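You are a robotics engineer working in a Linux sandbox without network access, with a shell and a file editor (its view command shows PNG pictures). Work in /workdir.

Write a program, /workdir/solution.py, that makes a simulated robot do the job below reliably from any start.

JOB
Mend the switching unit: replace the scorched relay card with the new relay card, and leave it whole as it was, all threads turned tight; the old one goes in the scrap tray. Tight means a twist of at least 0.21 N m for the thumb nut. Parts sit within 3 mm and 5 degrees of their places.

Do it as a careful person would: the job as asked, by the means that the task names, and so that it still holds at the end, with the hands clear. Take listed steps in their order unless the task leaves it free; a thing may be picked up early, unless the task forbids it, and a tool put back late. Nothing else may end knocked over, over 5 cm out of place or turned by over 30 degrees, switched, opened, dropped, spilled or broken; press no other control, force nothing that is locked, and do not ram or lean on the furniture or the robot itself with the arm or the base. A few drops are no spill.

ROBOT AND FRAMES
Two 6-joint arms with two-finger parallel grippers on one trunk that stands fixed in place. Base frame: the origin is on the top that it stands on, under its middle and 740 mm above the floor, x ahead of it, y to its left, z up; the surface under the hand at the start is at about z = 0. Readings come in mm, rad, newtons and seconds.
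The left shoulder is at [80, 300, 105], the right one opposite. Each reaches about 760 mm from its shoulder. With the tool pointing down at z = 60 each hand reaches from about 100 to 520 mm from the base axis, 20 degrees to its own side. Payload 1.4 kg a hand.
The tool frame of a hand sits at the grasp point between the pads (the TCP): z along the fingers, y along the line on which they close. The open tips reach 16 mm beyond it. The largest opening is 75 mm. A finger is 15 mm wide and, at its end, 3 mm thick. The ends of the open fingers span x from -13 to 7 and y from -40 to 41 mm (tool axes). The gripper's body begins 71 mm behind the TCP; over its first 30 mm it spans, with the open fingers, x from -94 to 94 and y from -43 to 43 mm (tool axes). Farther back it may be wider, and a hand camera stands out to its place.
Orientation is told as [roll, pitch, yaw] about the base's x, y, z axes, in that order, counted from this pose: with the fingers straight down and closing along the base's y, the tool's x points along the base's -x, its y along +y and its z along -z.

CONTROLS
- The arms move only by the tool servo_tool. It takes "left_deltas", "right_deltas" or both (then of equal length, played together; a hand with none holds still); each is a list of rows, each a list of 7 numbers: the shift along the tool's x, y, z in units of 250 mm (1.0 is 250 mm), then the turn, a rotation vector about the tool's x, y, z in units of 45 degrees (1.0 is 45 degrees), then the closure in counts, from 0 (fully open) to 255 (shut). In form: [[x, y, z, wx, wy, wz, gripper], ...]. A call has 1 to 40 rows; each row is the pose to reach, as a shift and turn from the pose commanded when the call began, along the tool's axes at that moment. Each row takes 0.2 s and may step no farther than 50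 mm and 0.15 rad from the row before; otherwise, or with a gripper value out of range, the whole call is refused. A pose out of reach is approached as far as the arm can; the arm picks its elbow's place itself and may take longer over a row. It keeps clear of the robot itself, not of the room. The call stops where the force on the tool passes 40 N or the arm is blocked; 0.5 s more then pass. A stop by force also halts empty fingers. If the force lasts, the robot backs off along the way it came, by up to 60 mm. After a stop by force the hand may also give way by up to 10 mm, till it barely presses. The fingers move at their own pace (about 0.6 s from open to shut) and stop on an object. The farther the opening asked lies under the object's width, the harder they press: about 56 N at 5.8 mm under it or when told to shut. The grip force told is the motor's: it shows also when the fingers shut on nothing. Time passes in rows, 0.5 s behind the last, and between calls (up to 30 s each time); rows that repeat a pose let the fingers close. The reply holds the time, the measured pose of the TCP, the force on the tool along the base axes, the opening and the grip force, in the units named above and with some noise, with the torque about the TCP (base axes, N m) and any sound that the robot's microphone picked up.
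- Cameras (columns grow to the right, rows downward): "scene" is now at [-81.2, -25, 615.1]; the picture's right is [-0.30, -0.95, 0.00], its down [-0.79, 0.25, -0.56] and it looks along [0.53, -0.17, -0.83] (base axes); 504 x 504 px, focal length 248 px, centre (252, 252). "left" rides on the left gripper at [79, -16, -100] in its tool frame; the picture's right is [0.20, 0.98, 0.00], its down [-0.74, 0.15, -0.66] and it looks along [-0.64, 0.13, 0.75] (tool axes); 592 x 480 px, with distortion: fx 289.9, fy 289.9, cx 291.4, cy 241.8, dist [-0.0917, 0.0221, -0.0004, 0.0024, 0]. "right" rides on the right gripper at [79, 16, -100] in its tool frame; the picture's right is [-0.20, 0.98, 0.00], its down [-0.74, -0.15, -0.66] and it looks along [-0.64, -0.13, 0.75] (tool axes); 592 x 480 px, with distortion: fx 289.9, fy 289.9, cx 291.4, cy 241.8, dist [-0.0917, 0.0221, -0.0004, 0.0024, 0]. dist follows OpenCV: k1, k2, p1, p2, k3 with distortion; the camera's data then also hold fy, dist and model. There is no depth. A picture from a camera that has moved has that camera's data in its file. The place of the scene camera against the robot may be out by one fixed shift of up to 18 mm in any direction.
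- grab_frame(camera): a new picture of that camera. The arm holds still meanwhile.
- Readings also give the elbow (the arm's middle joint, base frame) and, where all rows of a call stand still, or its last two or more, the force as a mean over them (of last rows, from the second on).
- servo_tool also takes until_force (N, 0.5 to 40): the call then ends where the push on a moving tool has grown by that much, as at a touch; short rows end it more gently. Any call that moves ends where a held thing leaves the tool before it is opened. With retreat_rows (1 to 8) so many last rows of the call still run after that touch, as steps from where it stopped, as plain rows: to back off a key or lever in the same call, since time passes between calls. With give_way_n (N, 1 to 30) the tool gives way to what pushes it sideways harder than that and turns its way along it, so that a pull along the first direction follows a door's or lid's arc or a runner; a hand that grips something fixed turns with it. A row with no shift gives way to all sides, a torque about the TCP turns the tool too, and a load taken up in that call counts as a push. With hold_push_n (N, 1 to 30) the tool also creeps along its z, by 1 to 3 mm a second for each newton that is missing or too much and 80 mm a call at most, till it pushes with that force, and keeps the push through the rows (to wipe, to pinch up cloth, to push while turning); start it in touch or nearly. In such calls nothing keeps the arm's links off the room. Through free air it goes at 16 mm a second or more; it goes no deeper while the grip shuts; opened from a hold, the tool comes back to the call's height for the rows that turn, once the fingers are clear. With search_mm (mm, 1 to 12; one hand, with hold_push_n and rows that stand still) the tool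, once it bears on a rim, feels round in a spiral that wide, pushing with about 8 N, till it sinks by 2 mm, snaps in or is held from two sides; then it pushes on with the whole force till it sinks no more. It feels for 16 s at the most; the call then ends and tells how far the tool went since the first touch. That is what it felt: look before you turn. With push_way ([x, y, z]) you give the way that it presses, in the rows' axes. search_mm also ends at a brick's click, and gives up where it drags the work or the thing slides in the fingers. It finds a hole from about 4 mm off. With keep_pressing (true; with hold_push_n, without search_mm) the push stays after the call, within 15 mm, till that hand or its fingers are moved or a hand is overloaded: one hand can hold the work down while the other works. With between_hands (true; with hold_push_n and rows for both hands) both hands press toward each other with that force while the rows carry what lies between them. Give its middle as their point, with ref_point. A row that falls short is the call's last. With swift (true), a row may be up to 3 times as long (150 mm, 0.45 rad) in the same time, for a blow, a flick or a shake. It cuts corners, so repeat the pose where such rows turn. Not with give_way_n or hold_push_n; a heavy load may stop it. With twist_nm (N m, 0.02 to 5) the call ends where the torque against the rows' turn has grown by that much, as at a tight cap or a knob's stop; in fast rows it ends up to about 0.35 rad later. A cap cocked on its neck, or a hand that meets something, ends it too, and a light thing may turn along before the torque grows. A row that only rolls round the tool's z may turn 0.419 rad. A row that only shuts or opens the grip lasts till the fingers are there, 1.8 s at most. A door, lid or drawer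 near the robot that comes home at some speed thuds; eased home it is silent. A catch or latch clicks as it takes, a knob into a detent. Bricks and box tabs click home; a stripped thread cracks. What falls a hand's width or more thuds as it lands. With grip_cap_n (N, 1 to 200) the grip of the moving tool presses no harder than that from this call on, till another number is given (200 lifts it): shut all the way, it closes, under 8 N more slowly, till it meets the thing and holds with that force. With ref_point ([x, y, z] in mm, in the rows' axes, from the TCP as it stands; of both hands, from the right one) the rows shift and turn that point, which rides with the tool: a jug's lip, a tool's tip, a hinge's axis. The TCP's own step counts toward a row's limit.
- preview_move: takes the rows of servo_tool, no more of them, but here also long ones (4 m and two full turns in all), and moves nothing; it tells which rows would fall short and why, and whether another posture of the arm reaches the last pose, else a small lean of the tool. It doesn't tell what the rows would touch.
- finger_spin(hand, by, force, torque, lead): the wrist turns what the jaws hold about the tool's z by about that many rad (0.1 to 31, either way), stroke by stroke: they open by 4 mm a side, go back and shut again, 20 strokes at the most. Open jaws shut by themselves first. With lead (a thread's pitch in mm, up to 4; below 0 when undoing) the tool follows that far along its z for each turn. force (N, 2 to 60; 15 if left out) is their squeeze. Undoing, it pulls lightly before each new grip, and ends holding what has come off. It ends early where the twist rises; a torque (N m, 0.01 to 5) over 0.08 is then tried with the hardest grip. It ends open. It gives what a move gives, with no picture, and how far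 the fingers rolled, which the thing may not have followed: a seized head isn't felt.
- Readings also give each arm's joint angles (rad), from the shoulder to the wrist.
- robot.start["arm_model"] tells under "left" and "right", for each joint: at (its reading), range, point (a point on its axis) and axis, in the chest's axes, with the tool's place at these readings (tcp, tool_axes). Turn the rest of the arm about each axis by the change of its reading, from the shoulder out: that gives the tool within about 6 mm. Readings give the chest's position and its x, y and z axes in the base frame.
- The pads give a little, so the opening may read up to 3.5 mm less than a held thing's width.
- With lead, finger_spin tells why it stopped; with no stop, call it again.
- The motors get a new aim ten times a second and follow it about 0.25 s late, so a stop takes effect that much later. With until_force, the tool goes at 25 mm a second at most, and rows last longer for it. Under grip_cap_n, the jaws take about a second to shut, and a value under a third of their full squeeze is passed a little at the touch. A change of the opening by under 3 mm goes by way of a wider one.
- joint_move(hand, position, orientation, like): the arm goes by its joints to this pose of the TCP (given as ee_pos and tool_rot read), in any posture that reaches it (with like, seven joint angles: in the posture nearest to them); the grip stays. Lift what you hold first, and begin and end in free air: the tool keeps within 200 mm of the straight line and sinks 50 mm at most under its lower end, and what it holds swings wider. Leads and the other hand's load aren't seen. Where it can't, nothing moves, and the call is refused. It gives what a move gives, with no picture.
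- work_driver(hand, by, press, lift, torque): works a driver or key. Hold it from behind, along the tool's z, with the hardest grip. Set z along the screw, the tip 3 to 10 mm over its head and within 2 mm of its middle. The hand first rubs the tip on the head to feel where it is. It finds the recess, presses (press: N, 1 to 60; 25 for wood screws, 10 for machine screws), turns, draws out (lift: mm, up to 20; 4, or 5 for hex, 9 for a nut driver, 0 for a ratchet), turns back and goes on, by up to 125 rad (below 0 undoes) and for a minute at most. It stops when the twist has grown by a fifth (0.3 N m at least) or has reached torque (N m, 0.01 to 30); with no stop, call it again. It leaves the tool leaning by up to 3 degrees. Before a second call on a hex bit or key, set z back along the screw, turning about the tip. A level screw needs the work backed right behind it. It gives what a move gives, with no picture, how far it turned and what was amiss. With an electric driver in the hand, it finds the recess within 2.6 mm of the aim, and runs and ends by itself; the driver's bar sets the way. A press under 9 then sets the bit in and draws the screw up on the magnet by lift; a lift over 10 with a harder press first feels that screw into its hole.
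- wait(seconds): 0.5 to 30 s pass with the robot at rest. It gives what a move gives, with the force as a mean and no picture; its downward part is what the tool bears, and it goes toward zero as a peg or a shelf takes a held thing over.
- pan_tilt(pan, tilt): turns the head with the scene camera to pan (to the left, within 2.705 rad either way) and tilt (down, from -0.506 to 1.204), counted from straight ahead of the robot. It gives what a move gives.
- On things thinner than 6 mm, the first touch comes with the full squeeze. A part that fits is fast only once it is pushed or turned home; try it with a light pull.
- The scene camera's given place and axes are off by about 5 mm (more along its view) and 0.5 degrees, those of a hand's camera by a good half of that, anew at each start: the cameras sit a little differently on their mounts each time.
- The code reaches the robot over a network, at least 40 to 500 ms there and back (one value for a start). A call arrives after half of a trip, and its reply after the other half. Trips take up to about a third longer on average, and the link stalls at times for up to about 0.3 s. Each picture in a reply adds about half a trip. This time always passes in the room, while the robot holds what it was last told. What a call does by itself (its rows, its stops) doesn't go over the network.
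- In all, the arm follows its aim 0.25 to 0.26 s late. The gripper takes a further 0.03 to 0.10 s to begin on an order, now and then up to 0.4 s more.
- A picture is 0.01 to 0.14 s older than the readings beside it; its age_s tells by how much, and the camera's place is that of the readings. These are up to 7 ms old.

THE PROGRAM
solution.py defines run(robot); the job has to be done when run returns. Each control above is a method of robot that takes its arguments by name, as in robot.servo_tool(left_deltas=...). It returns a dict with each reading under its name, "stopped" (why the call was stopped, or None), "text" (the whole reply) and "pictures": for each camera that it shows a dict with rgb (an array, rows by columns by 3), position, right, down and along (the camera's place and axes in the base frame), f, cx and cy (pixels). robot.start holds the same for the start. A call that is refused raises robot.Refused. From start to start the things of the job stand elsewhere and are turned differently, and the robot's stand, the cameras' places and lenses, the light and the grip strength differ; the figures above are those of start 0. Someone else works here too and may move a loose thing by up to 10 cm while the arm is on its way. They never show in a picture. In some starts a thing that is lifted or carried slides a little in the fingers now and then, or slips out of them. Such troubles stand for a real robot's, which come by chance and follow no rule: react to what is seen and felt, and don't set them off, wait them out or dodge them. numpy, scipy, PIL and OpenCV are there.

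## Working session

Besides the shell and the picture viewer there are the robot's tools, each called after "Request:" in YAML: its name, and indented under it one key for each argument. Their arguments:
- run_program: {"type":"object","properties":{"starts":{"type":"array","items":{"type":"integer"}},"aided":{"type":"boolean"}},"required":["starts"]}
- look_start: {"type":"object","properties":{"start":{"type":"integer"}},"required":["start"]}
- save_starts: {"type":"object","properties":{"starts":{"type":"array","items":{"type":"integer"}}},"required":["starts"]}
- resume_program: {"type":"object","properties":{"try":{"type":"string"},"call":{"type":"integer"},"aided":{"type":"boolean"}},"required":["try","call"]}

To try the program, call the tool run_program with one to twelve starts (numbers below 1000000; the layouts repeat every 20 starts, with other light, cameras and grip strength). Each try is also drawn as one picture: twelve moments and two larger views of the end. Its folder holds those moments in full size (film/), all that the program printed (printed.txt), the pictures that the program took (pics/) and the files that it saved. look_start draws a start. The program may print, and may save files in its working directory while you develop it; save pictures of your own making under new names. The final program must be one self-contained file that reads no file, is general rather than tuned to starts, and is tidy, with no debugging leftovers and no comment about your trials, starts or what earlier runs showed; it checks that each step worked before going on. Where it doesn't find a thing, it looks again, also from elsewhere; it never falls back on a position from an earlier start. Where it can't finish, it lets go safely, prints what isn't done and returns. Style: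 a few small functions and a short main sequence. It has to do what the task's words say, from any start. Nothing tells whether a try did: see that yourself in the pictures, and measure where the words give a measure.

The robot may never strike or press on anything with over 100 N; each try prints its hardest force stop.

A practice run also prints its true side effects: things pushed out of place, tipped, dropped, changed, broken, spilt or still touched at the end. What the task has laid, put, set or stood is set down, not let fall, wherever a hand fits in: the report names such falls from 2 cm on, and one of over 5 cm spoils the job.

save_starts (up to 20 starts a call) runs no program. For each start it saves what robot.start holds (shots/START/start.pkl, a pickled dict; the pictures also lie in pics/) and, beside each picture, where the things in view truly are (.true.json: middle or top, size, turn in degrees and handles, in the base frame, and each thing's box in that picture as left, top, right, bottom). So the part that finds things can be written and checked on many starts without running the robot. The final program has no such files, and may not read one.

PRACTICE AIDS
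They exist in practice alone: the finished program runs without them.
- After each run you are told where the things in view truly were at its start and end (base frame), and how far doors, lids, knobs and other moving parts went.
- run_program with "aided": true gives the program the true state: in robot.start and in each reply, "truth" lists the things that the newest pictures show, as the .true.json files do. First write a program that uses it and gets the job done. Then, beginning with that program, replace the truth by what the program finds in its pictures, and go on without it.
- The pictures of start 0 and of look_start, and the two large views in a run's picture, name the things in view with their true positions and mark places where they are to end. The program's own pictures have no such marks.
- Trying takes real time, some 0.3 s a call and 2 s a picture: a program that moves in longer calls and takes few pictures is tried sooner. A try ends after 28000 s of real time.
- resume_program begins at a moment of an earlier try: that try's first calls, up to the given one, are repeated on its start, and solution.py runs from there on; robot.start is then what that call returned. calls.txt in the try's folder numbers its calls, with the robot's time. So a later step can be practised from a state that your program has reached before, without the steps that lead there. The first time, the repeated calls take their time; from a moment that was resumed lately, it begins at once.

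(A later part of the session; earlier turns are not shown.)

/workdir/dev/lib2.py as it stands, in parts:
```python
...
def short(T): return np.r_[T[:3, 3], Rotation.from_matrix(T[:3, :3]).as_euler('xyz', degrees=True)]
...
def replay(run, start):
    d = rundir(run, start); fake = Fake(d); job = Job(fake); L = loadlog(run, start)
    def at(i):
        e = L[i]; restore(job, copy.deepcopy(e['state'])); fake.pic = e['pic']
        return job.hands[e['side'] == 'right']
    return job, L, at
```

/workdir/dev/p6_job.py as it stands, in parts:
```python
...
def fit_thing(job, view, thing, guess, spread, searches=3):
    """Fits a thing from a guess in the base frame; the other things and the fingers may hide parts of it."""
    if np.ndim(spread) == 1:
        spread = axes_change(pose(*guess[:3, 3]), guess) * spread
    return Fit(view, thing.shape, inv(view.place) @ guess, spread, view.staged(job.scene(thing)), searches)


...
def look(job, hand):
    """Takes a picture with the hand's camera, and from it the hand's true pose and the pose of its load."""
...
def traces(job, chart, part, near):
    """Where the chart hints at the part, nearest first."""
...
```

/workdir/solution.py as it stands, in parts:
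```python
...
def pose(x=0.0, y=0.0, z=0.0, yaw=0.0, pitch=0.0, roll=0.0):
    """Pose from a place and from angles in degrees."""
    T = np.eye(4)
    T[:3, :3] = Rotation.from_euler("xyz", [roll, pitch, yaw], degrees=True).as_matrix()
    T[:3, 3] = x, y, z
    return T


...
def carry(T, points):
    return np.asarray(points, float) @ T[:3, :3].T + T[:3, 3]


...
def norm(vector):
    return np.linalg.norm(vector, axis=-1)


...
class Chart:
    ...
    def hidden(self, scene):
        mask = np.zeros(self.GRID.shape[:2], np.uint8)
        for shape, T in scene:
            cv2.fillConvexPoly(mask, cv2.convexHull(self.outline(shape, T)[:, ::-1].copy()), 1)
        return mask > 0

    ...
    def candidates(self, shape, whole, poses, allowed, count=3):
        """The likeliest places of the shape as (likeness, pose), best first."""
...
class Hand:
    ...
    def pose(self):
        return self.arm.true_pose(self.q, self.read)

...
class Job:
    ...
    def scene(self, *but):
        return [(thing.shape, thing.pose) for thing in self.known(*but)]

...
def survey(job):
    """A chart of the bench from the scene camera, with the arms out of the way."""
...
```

Request:
run_program:
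  starts: [164,165,166,167,168,169,170,171,172,173,174,175]

```text
start 164: the program ran to its end; ended at 1033 s after 553 calls; force stops 0; side effects: none; picture: runs/031_start164/film.png
truly, at the start (base frame, mm): relay card middle [296.0, 238.0, 13.0], turned 103.0 degrees; clear guard middle [238.0, -92.0, 68.0], turned -90.0 degrees; link plug middle [238.0, -40.0, 50.0], turned -90.0 degrees; thumb nut middle [238.0, 6.0, 79.0], turned -90.0 degrees; link plug middle [238.0, -144.0, 50.0], turned -90.0 degrees; thumb nut middle [238.0, -190.0, 79.0], turned -90.0 degrees; scorched relay card middle [238.0, -92.0, 41.0], turned -90.0 degrees; scrap tray top [191.0, -411.0, 4.0], turned -92.0 degrees; scrap tray middle [191.0, -411.0, 15.0], turned -92.0 degrees; leaflet middle [448.0, -72.0, 133.0], turned -100.0 degrees
truly, at the end (base frame, mm): relay card middle [239.0, -92.0, 41.0], turned -90.0 degrees; clear guard middle [239.0, -92.0, 67.0], turned -90.0 degrees; link plug middle [238.0, -40.0, 50.0], turned -90.0 degrees; thumb nut middle [238.0, 6.0, 79.0], turned 13.0 degrees; link plug middle [238.0, -144.0, 50.0], turned -90.0 degrees; thumb nut middle [238.0, -190.0, 79.0], turned -168.0 degrees; scorched relay card middle [193.0, -412.0, 15.0], turned -92.0 degrees; scrap tray top [191.0, -411.0, 4.0], turned -92.0 degrees; scrap tray middle [191.0, -411.0, 15.0], turned -92.0 degrees; leaflet middle [448.0, -72.0, 133.0], turned -100.0 degrees
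Mishap: the guard slipped out of the fingers.
The switching unit is mended.

start 165: the program ran to its end; ended at 1077 s after 590 calls; force stops 0; side effects: none; picture: runs/031_start165/film.png
truly, at the start (base frame, mm): relay card middle [145.0, 167.0, 13.0], turned 139.0 degrees; clear guard middle [238.0, -92.0, 68.0], turned -90.0 degrees; link plug middle [238.0, -40.0, 50.0], turned -90.0 degrees; thumb nut middle [238.0, 6.0, 79.0], turned -90.0 degrees; link plug middle [238.0, -144.0, 50.0], turned -90.0 degrees; thumb nut middle [238.0, -190.0, 79.0], turned -90.0 degrees; scorched relay card middle [238.0, -92.0, 41.0], turned -90.0 degrees; scrap tray top [269.0, -361.0, 4.0], turned -115.0 degrees; scrap tray middle [269.0, -361.0, 15.0], turned -115.0 degrees; leaflet middle [467.0, 32.0, 133.0], turned -82.0 degrees
truly, at the end (base frame, mm): relay card middle [238.0, -93.0, 41.0], turned -90.0 degrees; clear guard middle [238.0, -92.0, 67.0], turned -90.0 degrees; link plug middle [238.0, -40.0, 50.0], turned -90.0 degrees; thumb nut middle [238.0, 6.0, 79.0], turned 8.0 degrees; link plug middle [238.0, -144.0, 50.0], turned -90.0 degrees; thumb nut middle [238.0, -190.0, 79.0], turned 12.0 degrees; scorched relay card middle [268.0, -361.0, 15.0], turned -115.0 degrees; scrap tray top [269.0, -361.0, 4.0], turned -115.0 degrees; scrap tray middle [269.0, -361.0, 15.0], turned -115.0 degrees; leaflet middle [467.0, 32.0, 133.0], turned -82.0 degrees
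Mishap: the scorched relay card slipped out of the fingers.
The switching unit is mended.

start 166: the program ran to its end; ended at 999 s after 538 calls; force stops 0; side effects: none; picture: runs/031_start166/film.png
truly, at the start (base frame, mm): relay card middle [266.0, 337.0, 13.0], turned 109.0 degrees; clear guard middle [338.0, 58.0, 68.0], turned -90.0 degrees; link plug middle [338.0, 110.0, 50.0], turned -90.0 degrees; thumb nut middle [338.0, 156.0, 79.0], turned -90.0 degrees; link plug middle [338.0, 6.0, 50.0], turned -90.0 degrees; thumb nut middle [338.0, -40.0, 79.0], turned -90.0 degrees; scorched relay card middle [338.0, 58.0, 41.0], turned -90.0 degrees; scrap tray top [357.0, -264.0, 4.0], turned -96.0 degrees; scrap tray middle [357.0, -264.0, 15.0], turned -96.0 degrees; leaflet middle [602.0, 38.0, 133.0], turned -90.0 degrees
truly, at the end (base frame, mm): relay card middle [338.0, 58.0, 41.0], turned -90.0 degrees; clear guard middle [338.0, 58.0, 67.0], turned -90.0 degrees; link plug middle [338.0, 110.0, 50.0], turned -90.0 degrees; thumb nut middle [338.0, 156.0, 79.0], turned 11.0 degrees; link plug middle [338.0, 6.0, 50.0], turned -90.0 degrees; thumb nut middle [338.0, -40.0, 79.0], turned 33.0 degrees; scorched relay card middle [356.0, -263.0, 15.0], turned -96.0 degrees; scrap tray top [357.0, -264.0, 4.0], turned -96.0 degrees; scrap tray middle [357.0, -264.0, 15.0], turned -96.0 degrees
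The switching unit is mended.

start 167: the program ran to its end; ended at 1095 s after 560 calls; force stops 0; side effects: none; picture: runs/031_start167/film.png
truly, at the start (base frame, mm): relay card middle [299.0, 432.0, 17.0], turned -144.0 degrees; clear guard middle [338.0, 108.0, 68.0], turned -90.0 degrees; link plug middle [338.0, 160.0, 50.0], turned -90.0 degrees; thumb nut middle [338.0, 206.0, 79.0], turned -90.0 degrees; link plug middle [338.0, 56.0, 50.0], turned -90.0 degrees; thumb nut middle [338.0, 10.0, 79.0], turned -90.0 degrees; scorched relay card middle [338.0, 108.0, 41.0], turned -90.0 degrees; scrap tray top [332.0, -217.0, 4.0], turned -97.0 degrees; scrap tray middle [332.0, -217.0, 15.0], turned -97.0 degrees; leaflet middle [545.0, 100.0, 133.0], turned -85.0 degrees
truly, at the end (base frame, mm): relay card middle [338.0, 108.0, 41.0], turned -90.0 degrees; clear guard middle [338.0, 109.0, 67.0], turned -90.0 degrees; link plug middle [338.0, 160.0, 50.0], turned -90.0 degrees; thumb nut middle [338.0, 206.0, 79.0], turned 40.0 degrees; link plug middle [338.0, 56.0, 50.0], turned -90.0 degrees; thumb nut middle [338.0, 10.0, 79.0], turned -5.0 degrees; scorched relay card middle [333.0, -216.0, 15.0], turned -97.0 degrees; scrap tray top [332.0, -217.0, 4.0], turned -97.0 degrees; scrap tray middle [332.0, -217.0, 15.0], turned -97.0 degrees
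The switching unit is mended.

start 168: the program ran to its end; ended at 1199 s after 600 calls; force stops 0; side effects: none; picture: runs/031_start168/film.png
truly, at the start (base frame, mm): relay card middle [264.0, 292.0, 13.0], turned -165.0 degrees; clear guard middle [338.0, 108.0, 68.0], turned -90.0 degrees; link plug middle [338.0, 160.0, 50.0], turned -90.0 degrees; thumb nut middle [338.0, 206.0, 79.0], turned -90.0 degrees; link plug middle [338.0, 56.0, 50.0], turned -90.0 degrees; thumb nut middle [338.0, 10.0, 79.0], turned -90.0 degrees; scorched relay card middle [338.0, 108.0, 41.0], turned -90.0 degrees; scrap tray top [265.0, -210.0, 4.0], turned -86.0 degrees; scrap tray middle [265.0, -210.0, 15.0], turned -86.0 degrees; leaflet middle [572.0, 53.0, 133.0], turned -94.0 degrees
truly, at the end (base frame, mm): relay card middle [338.0, 108.0, 41.0], turned -90.0 degrees; clear guard middle [338.0, 108.0, 67.0], turned -90.0 degrees; link plug middle [338.0, 160.0, 50.0], turned -90.0 degrees; thumb nut middle [338.0, 206.0, 79.0], turned 33.0 degrees; link plug middle [338.0, 56.0, 50.0], turned -90.0 degrees; thumb nut middle [338.0, 10.0, 79.0], turned -3.0 degrees; scorched relay card middle [266.0, -211.0, 15.0], turned -86.0 degrees; scrap tray top [265.0, -210.0, 4.0], turned -86.0 degrees; scrap tray middle [265.0, -210.0, 15.0], turned -86.0 degrees; leaflet middle [572.0, 53.0, 133.0], turned -94.0 degrees
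Mishap: the new relay card slipped out of the fingers.
The switching unit is mended.

start 169: the program ran to its end; ended at 872 s after 532 calls; force stops 0; side effects: none; picture: runs/031_start169/film.png
truly, at the start (base frame, mm): relay card middle [242.0, 345.0, 14.0], turned 73.0 degrees; clear guard middle [288.0, 8.0, 68.0], turned -90.0 degrees; link plug middle [288.0, 60.0, 50.0], turned -90.0 degrees; thumb nut middle [288.0, 106.0, 79.0], turned -90.0 degrees; link plug middle [288.0, -44.0, 50.0], turned -90.0 degrees; thumb nut middle [288.0, -90.0, 79.0], turned -90.0 degrees; scorched relay card middle [288.0, 8.0, 41.0], turned -90.0 degrees; scrap tray top [256.0, -299.0, 4.0], turned -110.0 degrees; scrap tray middle [256.0, -299.0, 15.0], turned -110.0 degrees; leaflet middle [503.0, 46.0, 133.0], turned -97.0 degrees
truly, at the end (base frame, mm): relay card middle [288.0, 8.0, 41.0], turned -90.0 degrees; clear guard middle [288.0, 9.0, 67.0], turned -90.0 degrees; link plug middle [288.0, 60.0, 50.0], turned -90.0 degrees; thumb nut middle [288.0, 106.0, 79.0], turned 26.0 degrees; link plug middle [288.0, -44.0, 50.0], turned -90.0 degrees; thumb nut middle [288.0, -90.0, 79.0], turned 11.0 degrees; scorched relay card middle [256.0, -299.0, 15.0], turned -110.0 degrees; scrap tray top [256.0, -299.0, 4.0], turned -110.0 degrees; scrap tray middle [256.0, -299.0, 15.0], turned -110.0 degrees; leaflet middle [503.0, 46.0, 133.0], turned -97.0 degrees
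The switching unit is mended.

start 170: the program ran to its end; ended at 1121 s after 540 calls; force stops 0; side effects: none; picture: runs/031_start170/film.png
truly, at the start (base frame, mm): relay card middle [414.0, 264.0, 11.0], turned 44.0 degrees; clear guard middle [338.0, 58.0, 68.0], turned -90.0 degrees; link plug middle [338.0, 110.0, 50.0], turned -90.0 degrees; thumb nut middle [338.0, 156.0, 79.0], turned -90.0 degrees; link plug middle [338.0, 6.0, 50.0], turned -90.0 degrees; thumb nut middle [338.0, -40.0, 79.0], turned -90.0 degrees; scorched relay card middle [338.0, 58.0, 41.0], turned -90.0 degrees; scrap tray top [245.0, -184.0, 4.0], turned -92.0 degrees; scrap tray middle [245.0, -184.0, 15.0], turned -92.0 degrees; leaflet middle [606.0, 74.0, 133.0], turned -88.0 degrees
truly, at the end (base frame, mm): relay card middle [338.0, 58.0, 41.0], turned -90.0 degrees; clear guard middle [338.0, 58.0, 67.0], turned -90.0 degrees; link plug middle [338.0, 110.0, 50.0], turned -90.0 degrees; thumb nut middle [338.0, 156.0, 79.0], turned 11.0 degrees; link plug middle [338.0, 6.0, 50.0], turned -90.0 degrees; thumb nut middle [338.0, -40.0, 79.0], turned 175.0 degrees; scorched relay card middle [245.0, -187.0, 15.0], turned -92.0 degrees; scrap tray top [245.0, -184.0, 4.0], turned -92.0 degrees; scrap tray middle [245.0, -184.0, 15.0], turned -92.0 degrees
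The switching unit is mended.

start 171: the program ran to its end; ended at 1023 s after 526 calls; force stops 0; side effects: none; picture: runs/031_start171/film.png
truly, at the start (base frame, mm): relay card middle [206.0, 112.0, 18.0], turned -163.0 degrees; clear guard middle [238.0, -92.0, 68.0], turned -90.0 degrees; link plug middle [238.0, -40.0, 50.0], turned -90.0 degrees; thumb nut middle [238.0, 6.0, 79.0], turned -90.0 degrees; link plug middle [238.0, -144.0, 50.0], turned -90.0 degrees; thumb nut middle [238.0, -190.0, 79.0], turned -90.0 degrees; scorched relay card middle [238.0, -92.0, 41.0], turned -90.0 degrees; scrap tray top [309.0, -384.0, 4.0], turned -71.0 degrees; scrap tray middle [309.0, -384.0, 15.0], turned -71.0 degrees; leaflet middle [476.0, -29.0, 133.0], turned -75.0 degrees
truly, at the end (base frame, mm): relay card middle [238.0, -92.0, 41.0], turned -90.0 degrees; clear guard middle [238.0, -92.0, 67.0], turned -90.0 degrees; link plug middle [238.0, -40.0, 50.0], turned -90.0 degrees; thumb nut middle [238.0, 6.0, 79.0], turned 9.0 degrees; link plug middle [238.0, -144.0, 50.0], turned -90.0 degrees; thumb nut middle [238.0, -190.0, 79.0], turned 13.0 degrees; scorched relay card middle [307.0, -383.0, 15.0], turned 108.0 degrees; scrap tray top [309.0, -384.0, 4.0], turned -71.0 degrees; scrap tray middle [309.0, -384.0, 15.0], turned -71.0 degrees; leaflet middle [476.0, -29.0, 133.0], turned -75.0 degrees
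The switching unit is mended.

start 172: the program ran to its end; ended at 1329 s after 661 calls; force stops 0; side effects: none; picture: runs/031_start172/film.png
truly, at the start (base frame, mm): relay card middle [330.0, 309.0, 17.0], turned 151.0 degrees; clear guard middle [338.0, -42.0, 68.0], turned -90.0 degrees; link plug middle [338.0, 10.0, 50.0], turned -90.0 degrees; thumb nut middle [338.0, 56.0, 79.0], turned -90.0 degrees; link plug middle [338.0, -94.0, 50.0], turned -90.0 degrees; thumb nut middle [338.0, -140.0, 79.0], turned -90.0 degrees; scorched relay card middle [338.0, -42.0, 41.0], turned -90.0 degrees; scrap tray top [259.0, -326.0, 4.0], turned -73.0 degrees; scrap tray middle [259.0, -326.0, 15.0], turned -73.0 degrees; leaflet middle [574.0, -87.0, 133.0], turned -87.0 degrees
truly, at the end (base frame, mm): relay card middle [338.0, -42.0, 41.0], turned -90.0 degrees; clear guard middle [338.0, -42.0, 67.0], turned -90.0 degrees; link plug middle [338.0, 10.0, 50.0], turned -90.0 degrees; thumb nut middle [338.0, 56.0, 79.0], turned 27.0 degrees; link plug middle [338.0, -94.0, 50.0], turned -90.0 degrees; thumb nut middle [338.0, -140.0, 79.0], turned 9.0 degrees; scorched relay card middle [261.0, -327.0, 15.0], turned -73.0 degrees; scrap tray top [259.0, -326.0, 4.0], turned -73.0 degrees; scrap tray middle [259.0, -326.0, 15.0], turned -73.0 degrees
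Mishap: the new relay card slipped out of the fingers.
Mishap: the guard slipped out of the fingers.
The switching unit is mended.

start 173: the program ran to its end; ended at 1031 s after 589 calls; force stops 0; side effects: none; picture: runs/031_start173/film.png
truly, at the start (base frame, mm): relay card middle [277.0, 339.0, 17.0], turned 153.0 degrees; clear guard middle [338.0, 8.0, 68.0], turned -90.0 degrees; link plug middle [338.0, 60.0, 50.0], turned -90.0 degrees; thumb nut middle [338.0, 106.0, 79.0], turned -90.0 degrees; link plug middle [338.0, -44.0, 50.0], turned -90.0 degrees; thumb nut middle [338.0, -90.0, 79.0], turned -90.0 degrees; scorched relay card middle [338.0, 8.0, 41.0], turned -90.0 degrees; scrap tray top [404.0, -255.0, 4.0], turned -83.0 degrees; scrap tray middle [404.0, -255.0, 15.0], turned -83.0 degrees; leaflet middle [610.0, -33.0, 133.0], turned -96.0 degrees
truly, at the end (base frame, mm): relay card middle [337.0, 8.0, 41.0], turned -90.0 degrees; clear guard middle [338.0, 8.0, 67.0], turned -90.0 degrees; link plug middle [338.0, 60.0, 50.0], turned -90.0 degrees; thumb nut middle [338.0, 106.0, 79.0], turned 25.0 degrees; link plug middle [338.0, -44.0, 50.0], turned -90.0 degrees; thumb nut middle [338.0, -90.0, 79.0], turned 13.0 degrees; scorched relay card middle [404.0, -256.0, 15.0], turned -83.0 degrees; scrap tray top [404.0, -255.0, 4.0], turned -83.0 degrees; scrap tray middle [404.0, -255.0, 15.0], turned -83.0 degrees
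The switching unit is mended.

start 174: the program ran to its end; ended at 1086 s after 552 calls; force stops 0; side effects: none; picture: runs/031_start174/film.png
truly, at the start (base frame, mm): relay card middle [350.0, 271.0, 17.0], turned -9.0 degrees; clear guard middle [288.0, 58.0, 68.0], turned -90.0 degrees; link plug middle [288.0, 110.0, 50.0], turned -90.0 degrees; thumb nut middle [288.0, 156.0, 79.0], turned -90.0 degrees; link plug middle [288.0, 6.0, 50.0], turned -90.0 degrees; thumb nut middle [288.0, -40.0, 79.0], turned -90.0 degrees; scorched relay card middle [288.0, 58.0, 41.0], turned -90.0 degrees; scrap tray top [220.0, -243.0, 4.0], turned -95.0 degrees; scrap tray middle [220.0, -243.0, 15.0], turned -95.0 degrees; leaflet middle [509.0, -3.0, 133.0], turned -89.0 degrees
truly, at the end (base frame, mm): relay card middle [288.0, 58.0, 41.0], turned -90.0 degrees; clear guard middle [288.0, 58.0, 67.0], turned -90.0 degrees; link plug middle [288.0, 110.0, 50.0], turned -90.0 degrees; thumb nut middle [288.0, 156.0, 79.0], turned -16.0 degrees; link plug middle [288.0, 6.0, 50.0], turned -90.0 degrees; thumb nut middle [288.0, -40.0, 79.0], turned 27.0 degrees; scorched relay card middle [220.0, -247.0, 15.0], turned -95.0 degrees; scrap tray top [220.0, -243.0, 4.0], turned -95.0 degrees; scrap tray middle [220.0, -243.0, 15.0], turned -95.0 degrees; leaflet middle [509.0, -3.0, 133.0], turned -89.0 degrees
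Mishap: the left thumb nut is no longer where it was.
The switching unit is mended.

start 175: the program ran to its end; ended at 908 s after 550 calls; force stops 0; side effects: none; picture: runs/031_start175/film.png
truly, at the start (base frame, mm): relay card middle [392.0, 357.0, 18.0], turned -166.0 degrees; clear guard middle [338.0, 58.0, 68.0], turned -90.0 degrees; link plug middle [338.0, 110.0, 50.0], turned -90.0 degrees; thumb nut middle [338.0, 156.0, 79.0], turned -90.0 degrees; link plug middle [338.0, 6.0, 50.0], turned -90.0 degrees; thumb nut middle [338.0, -40.0, 79.0], turned -90.0 degrees; scorched relay card middle [338.0, 58.0, 41.0], turned -90.0 degrees; scrap tray top [211.0, -208.0, 4.0], turned -93.0 degrees; scrap tray middle [211.0, -208.0, 15.0], turned -93.0 degrees; leaflet middle [571.0, 67.0, 133.0], turned -73.0 degrees
truly, at the end (base frame, mm): relay card middle [339.0, 59.0, 41.0], turned -90.0 degrees; clear guard middle [339.0, 58.0, 67.0], turned -90.0 degrees; link plug middle [338.0, 110.0, 50.0], turned -90.0 degrees; thumb nut middle [338.0, 156.0, 79.0], turned 11.0 degrees; link plug middle [338.0, 6.0, 50.0], turned -90.0 degrees; thumb nut middle [338.0, -40.0, 79.0], turned -88.0 degrees; scorched relay card middle [210.0, -208.0, 15.0], turned -94.0 degrees; scrap tray top [211.0, -208.0, 4.0], turned -93.0 degrees; scrap tray middle [211.0, -208.0, 15.0], turned -93.0 degrees
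The switching unit is mended.
```

```bash
cd /workdir/runs; ls 031_start165; ls 031_start165/pics | head -5; head -5 031_start165/calls.txt | cut -c1-250; for s in 164 165 168 172; do echo == $s; grep -n -B4 -A2 "left the tool" 031_start$s/calls.txt | cut -c1-220; done
```

```text
calls.txt
film
film.png
pics
printed.txt
solution.py
000_left.json
000_left.png
000_right.json
000_right.png
000_scene.json
1 1.8 s pan_tilt
2 3.1 s servo_tool
3 5.8 s servo_tool
4 5.9 s grab_frame
5 13.8 s grab_frame
== 164
== 165
== 168
== 172
```

View /workdir/runs/031_start172/film.png

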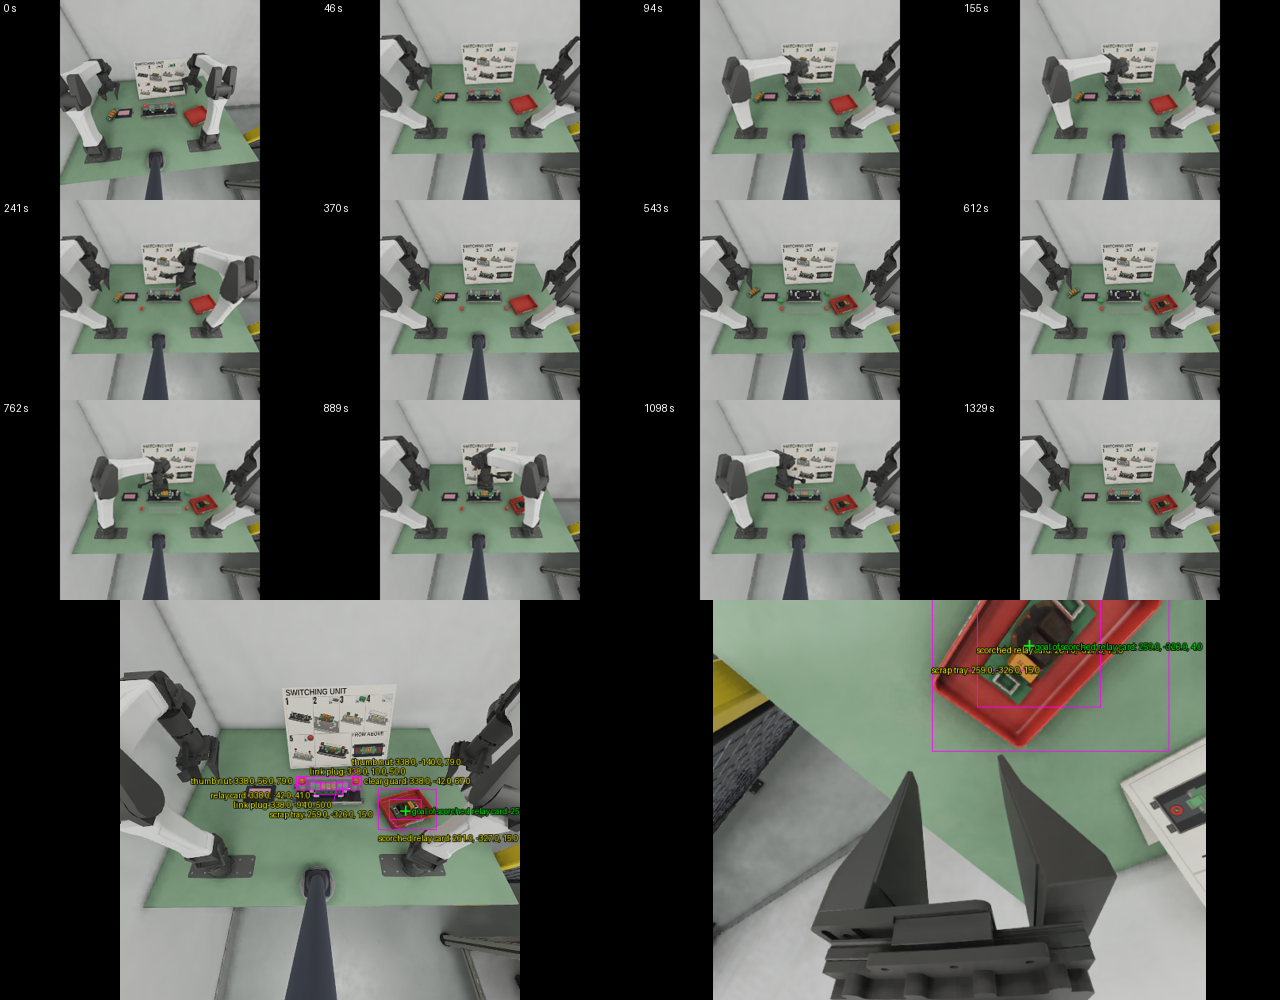

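```bash
cd /workdir/runs; cut -d' ' -f4- 031_start165/calls.txt | sort | uniq -c; for s in 164 165 168 172 173; do echo $s $(ls 031_start$s/pics | grep scene.png | tr -d '_a-z.' | tr '\n' ' '); done; ls 031_start165/pics | grep png | wc -l; cd ../dev; cat t18.py
```

```text
    120 grab_frame
      1 pan_tilt
    469 servo_tool
164 000 005 006 007 036 115 189 204 209 232 254 276
165 000 005 006 007 035 114 187 210 233 253 272 273 278 327
168 000 005 006 007 036 119 198 221 247 272 320
172 000 005 006 007 036 127 200 223 248 270 302 307 323 328 467
173 000 005 006 007 035 119 192 218 238 263 298
123
from lib2 import *
# movements of things that were not held
for d in sorted(glob.glob('/workdir/runs/%s_*'%sys.argv[1])):
    L=pickle.load(open(d+'/log.pkl','rb')); last={}
    for i,e in enumerate(L):
        for t in e['truth']:
            if 'centre' not in t or t['name'] in('thumb nut','link plug'): continue
            n=t['name']; c=np.array(t['centre'])
            if n in last and c[2]<25+(n=='leaflet')*200 and abs(last[n][1][2]-c[2])<8 and norm(c-last[n][1])>1.5: print(d[-7:],n,last[n][0],i,e['tag'],c-last[n][1],t['yaw']-last[n][2])
            last[n]=(i,c,t['yaw'])
```

```bash
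cd /workdir/runs; python3 - <<'E'
import cv2,numpy as np
ims=[]
for s,n in ((164,204),(165,272),(168,320),(172,302),(172,323),(172,467)):
    im=cv2.imread(f'031_start{s}/pics/{n}_scene.png')[170:370,90:410]; im=cv2.resize(im,None,fx=2,fy=2,interpolation=cv2.INTER_CUBIC); cv2.putText(im,f'{s} {n}',(4,18),0,.6,(0,0,255),2); ims.append(im)
cv2.imwrite('/workdir/pics/a.png',np.vstack([np.hstack(ims[k:k+2]) for k in (0,2,4)]))
E
```

```text
(no output)
```

View /workdir/pics/a.png

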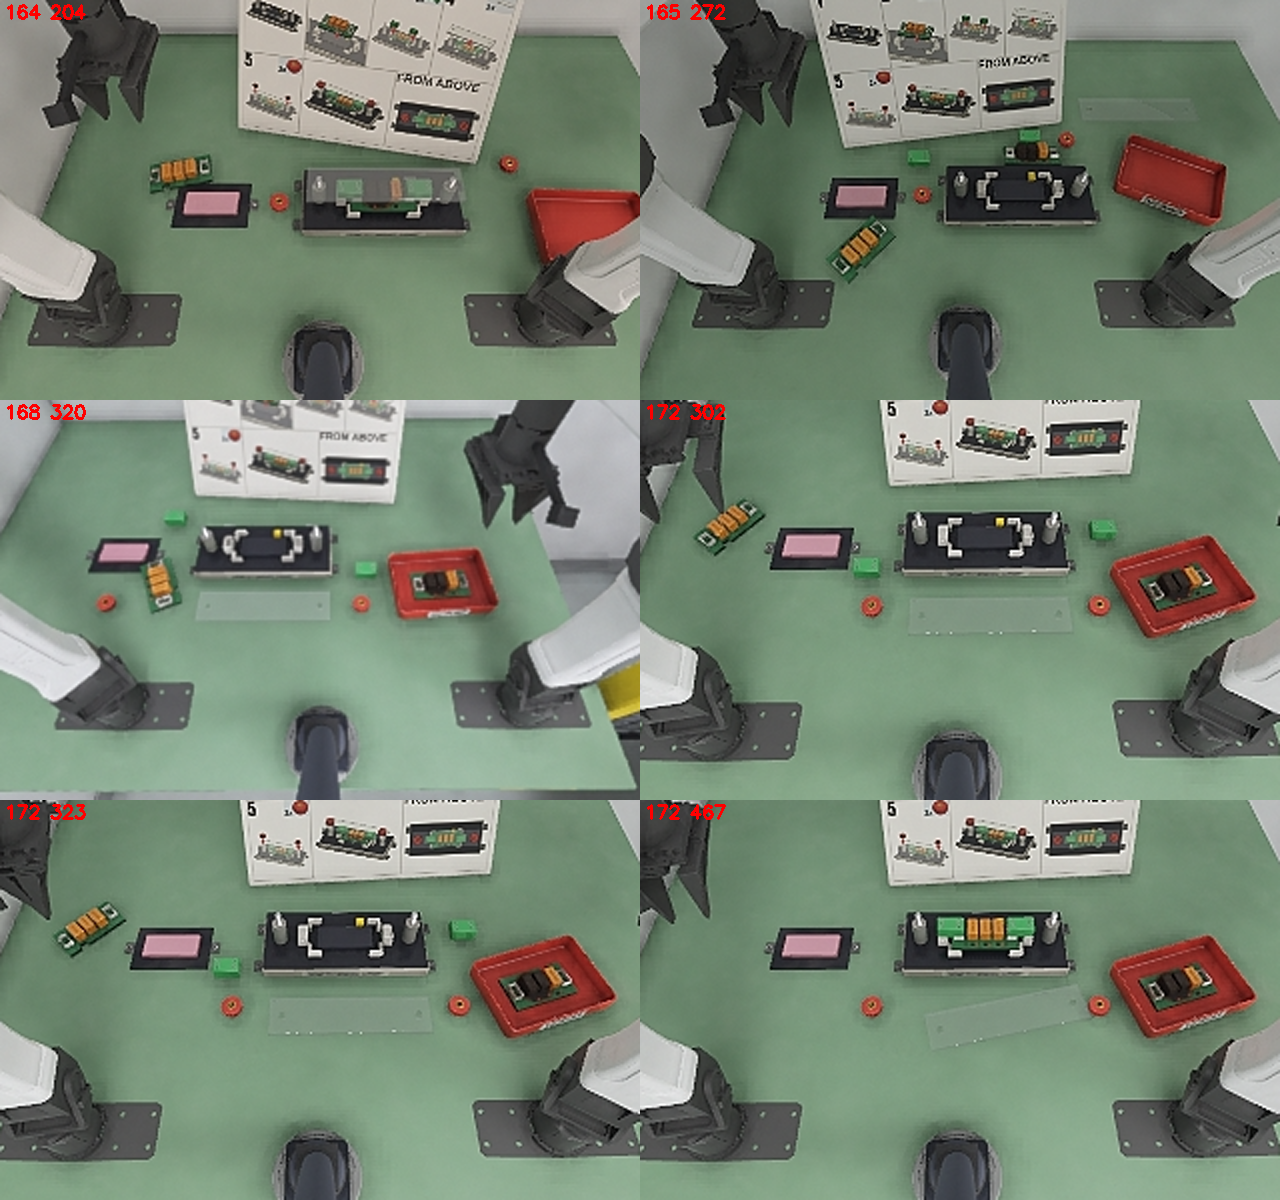

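```bash
cd /workdir/dev; cmp final_v1.py ../solution.py && echo same; ls ../runs | tail -3; cat > t36.py <<'E'
# hue of the relays, and what the search saw after the card drops
from lib2 import *
for s in (152,154,155,156,157,160,161,162,153,158):
    job,L,at=replay(30,s)
    c0=next(np.r_[t['centre'][:2],0] for t in job.robot.start['truth'] if t['name']=='clear guard')
    for name,tn,part in (('scorched relay card','scorched relay card',job.old_card),('new relay card','relay card',job.new_card)):
        idx=[i for i,e in enumerate(L) if 'search' in e['tag'] and e['state']['things'][name]['lost']][:1]
        for i in idx:
            h=at(i)
            for x in job.hands: x.resting=True
            ch=survey(job)
            t=next(t for t in L[i]['truth'] if t['name']==tn); p=carry(job.unit.pose,np.array(t['centre'])-c0)
            allowed=ch.in_view&~ch.hidden(job.scene(part,job.old_card))
            c=ch.candidates(part.shape,part.shape,[pose(*p[:2],0,y) for y in range(0,360,10)],allowed)
            hue=ch.tones[...,1:]/np.maximum(ch.tones[...,:1],1)
            near=(norm(ch.GRID-p*[1,1,0])<60)&(hue[...,1]>0.45)&(hue[...,0]>0.2)&(hue[...,0]<0.9)
            print(s,name,p.round(),t['tilt'],'last',part.pose[:3,3].round(),['%.2f %d'%(q,norm(T[:2,3]-p[:2])) for q,T in c],'orange',near.sum(),np.median(ch.tint[near],axis=0) if near.any() else '')
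E
python3 t36.py
```

```text
same
031_start173
031_start174
031_start175
152 scorched relay card [ 331. -228.   11.] 180 last [ 296. -240.  107.] ['0.57 362', '0.54 385', '0.51 321'] orange 18 [0.93 0.31]
154 scorched relay card [ 175. -102.   14.] 174 last [ 247. -162.  105.] ['0.52 346', '0.48 373', '0.46 24'] orange 2 [0.99 0.37]
155 scorched relay card [202. -89.  23.] 144 last [ 235. -178.  105.] ['0.56 302', '0.56 131', '0.55 158'] orange 5 [0.99 0.38]
156 scorched relay card [424. -42.  31.] 24 last [ 324. -143.  107.] ['0.62 26', '0.57 301', '0.55 223'] orange 118 [0.86 0.63]
157 scorched relay card [ 266. -108.   25.] 38 last [ 314. -188.  106.] ['0.74 8', '0.60 194', '0.59 216'] orange 31 [0.69 0.41]
160 scorched relay card [ 289. -243.   13.] 4 last [ 291. -302.  105.] ['0.73 6', '0.56 110', '0.55 501'] orange 142 [0.92 0.62]
161 scorched relay card [254. -51.  27.] 18 last [ 246. -145.  107.] ['0.78 7', '0.56 246', '0.56 264'] orange 81 [0.78 0.53]
162 scorched relay card [207. -46.  19.] 8 last [ 258. -109.  107.] ['0.68 1', '0.55 286', '0.53 308'] orange 90 [0.87 0.61]
153 new relay card [382. 281.  19.] 10 last [408. 261. 109.] ['0.83 11', '0.59 458', '0.58 185'] orange 245 [0.88 0.67]
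158 new relay card [338.  93.  29.] 20 last [307.   4. 108.] ['0.83 14', '0.59 135', '0.53 347'] orange 251 [0.87 0.7 ]
```

```bash
cd /workdir/dev; cat > t37.py <<'E'
from lib2 import *
ims=[]
for s in (156,157,160,152,154,155):
    job,L,at=replay(30,s)
    c0=next(np.r_[t['centre'][:2],0] for t in job.robot.start['truth'] if t['name']=='clear guard')
    part=job.old_card
    i=[i for i,e in enumerate(L) if 'search' in e['tag']][0]
    at(i)
    for x in job.hands: x.resting=True
    ch=survey(job); t=next(t for t in L[i]['truth'] if t['name']==part.name); p=carry(job.unit.pose,np.array(t['centre'])-c0)
    tr=traces(job,ch,part,part.pose); print(s,'true',p.round(),t['yaw'],t['tilt'],'traces',[short(T)[[0,1,5]].round() for T in tr])
    j=i+1 if s in (156,157,160) else i+1+len(tr)
    h=at(j); view=look(job,h); ims.append(view.rgb[...,::-1])
    if s in (156,157,160):
      for w in (1,2.5):
        fits=[fit_thing(job,view,part,tr[0]@pose(x,y,0,yaw),w*np.array([10,10,6,7,7,9])) for x in (0,-20,20) for y in (0,-25,25) for yaw in (0,180)]
        fits.sort(key=lambda f:-f.quality)
        for f in fits[:3]: print('   ',w,'%.2f %d'%(f.quality,f.count),short(view.place@f.pose).round())
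cv2.imwrite('/workdir/pics/a.png',np.vstack([np.hstack(ims[:3]),np.hstack(ims[3:])]))
E
python3 t37.py
```

```text
156 true [424. -42.  31.] 179.0 24 traces [array([240., 168., 170.]), array([240., 198.,   0.]), array([ 222., -159.,   60.])]
    1 0.06 24 [237. 157.  -4.  -3.   1. -14.]
    1 0.05 17 [233. 157.  -2.   1.  -0. 168.]
    1 0.05 20 [247. 200.  -0.  -0.  -2. -11.]
    2.5 0.08 31 [257. 199.  -3.   1.   2. -37.]
    2.5 0.08 24 [272. 154.  -4.  -2.  -6. 180.]
    2.5 0.05 17 [271. 222.  15. -15.  -6. -17.]
157 true [ 266. -108.   25.] -90.0 38 traces [array([ 273., -111.,    0.]), array([ 408., -240.,   40.]), array([210., 102., 120.])]
    1 0.33 77 [ 274. -126.   -7.   -1.   -1.   -1.]
    1 0.33 77 [ 274. -126.   -7.   -0.   -0.   -1.]
    1 0.33 77 [ 274. -126.   -7.    0.    1.   -1.]
    2.5 0.72 255 [ 274. -108.   16.   -0.  -36.   -1.]
    2.5 0.55 200 [ 274. -108.   15.    1.   35.  180.]
    2.5 0.40 148 [ 274. -109.   14.    2.   33.  179.]
160 true [ 289. -243.   13.] -178.0 4 traces [array([ 378., -177.,    0.])]
    1 0.13 38 [ 376. -169.   -3.   -1.    0.   -3.]
    1 0.06 23 [ 337. -158.    4.   -3.   -1.    3.]
    1 0.06 38 [ 339. -156.    6.    2.   -2. -179.]
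    2.5 0.15 55 [ 409. -224.    0.   -3.   -0. -172.]
    2.5 0.15 42 [ 376. -171.   -7.   -3.    2.   -3.]
    2.5 0.05 45 [ 407. -215.    5.   11.    2.   12.]
152 true [ 331. -228.   11.] 107.0 180 traces [array([237., 102., 170.]), array([222., 123.,  70.])]
154 true [ 175. -102.   14.] -12.0 174 traces [array([249., 225., 140.])]
155 true [202. -89.  23.] -136.0 144 traces [array([228., 201., 170.]), array([228., 234.,   0.]), array([ 330., -135.,   60.])]
```

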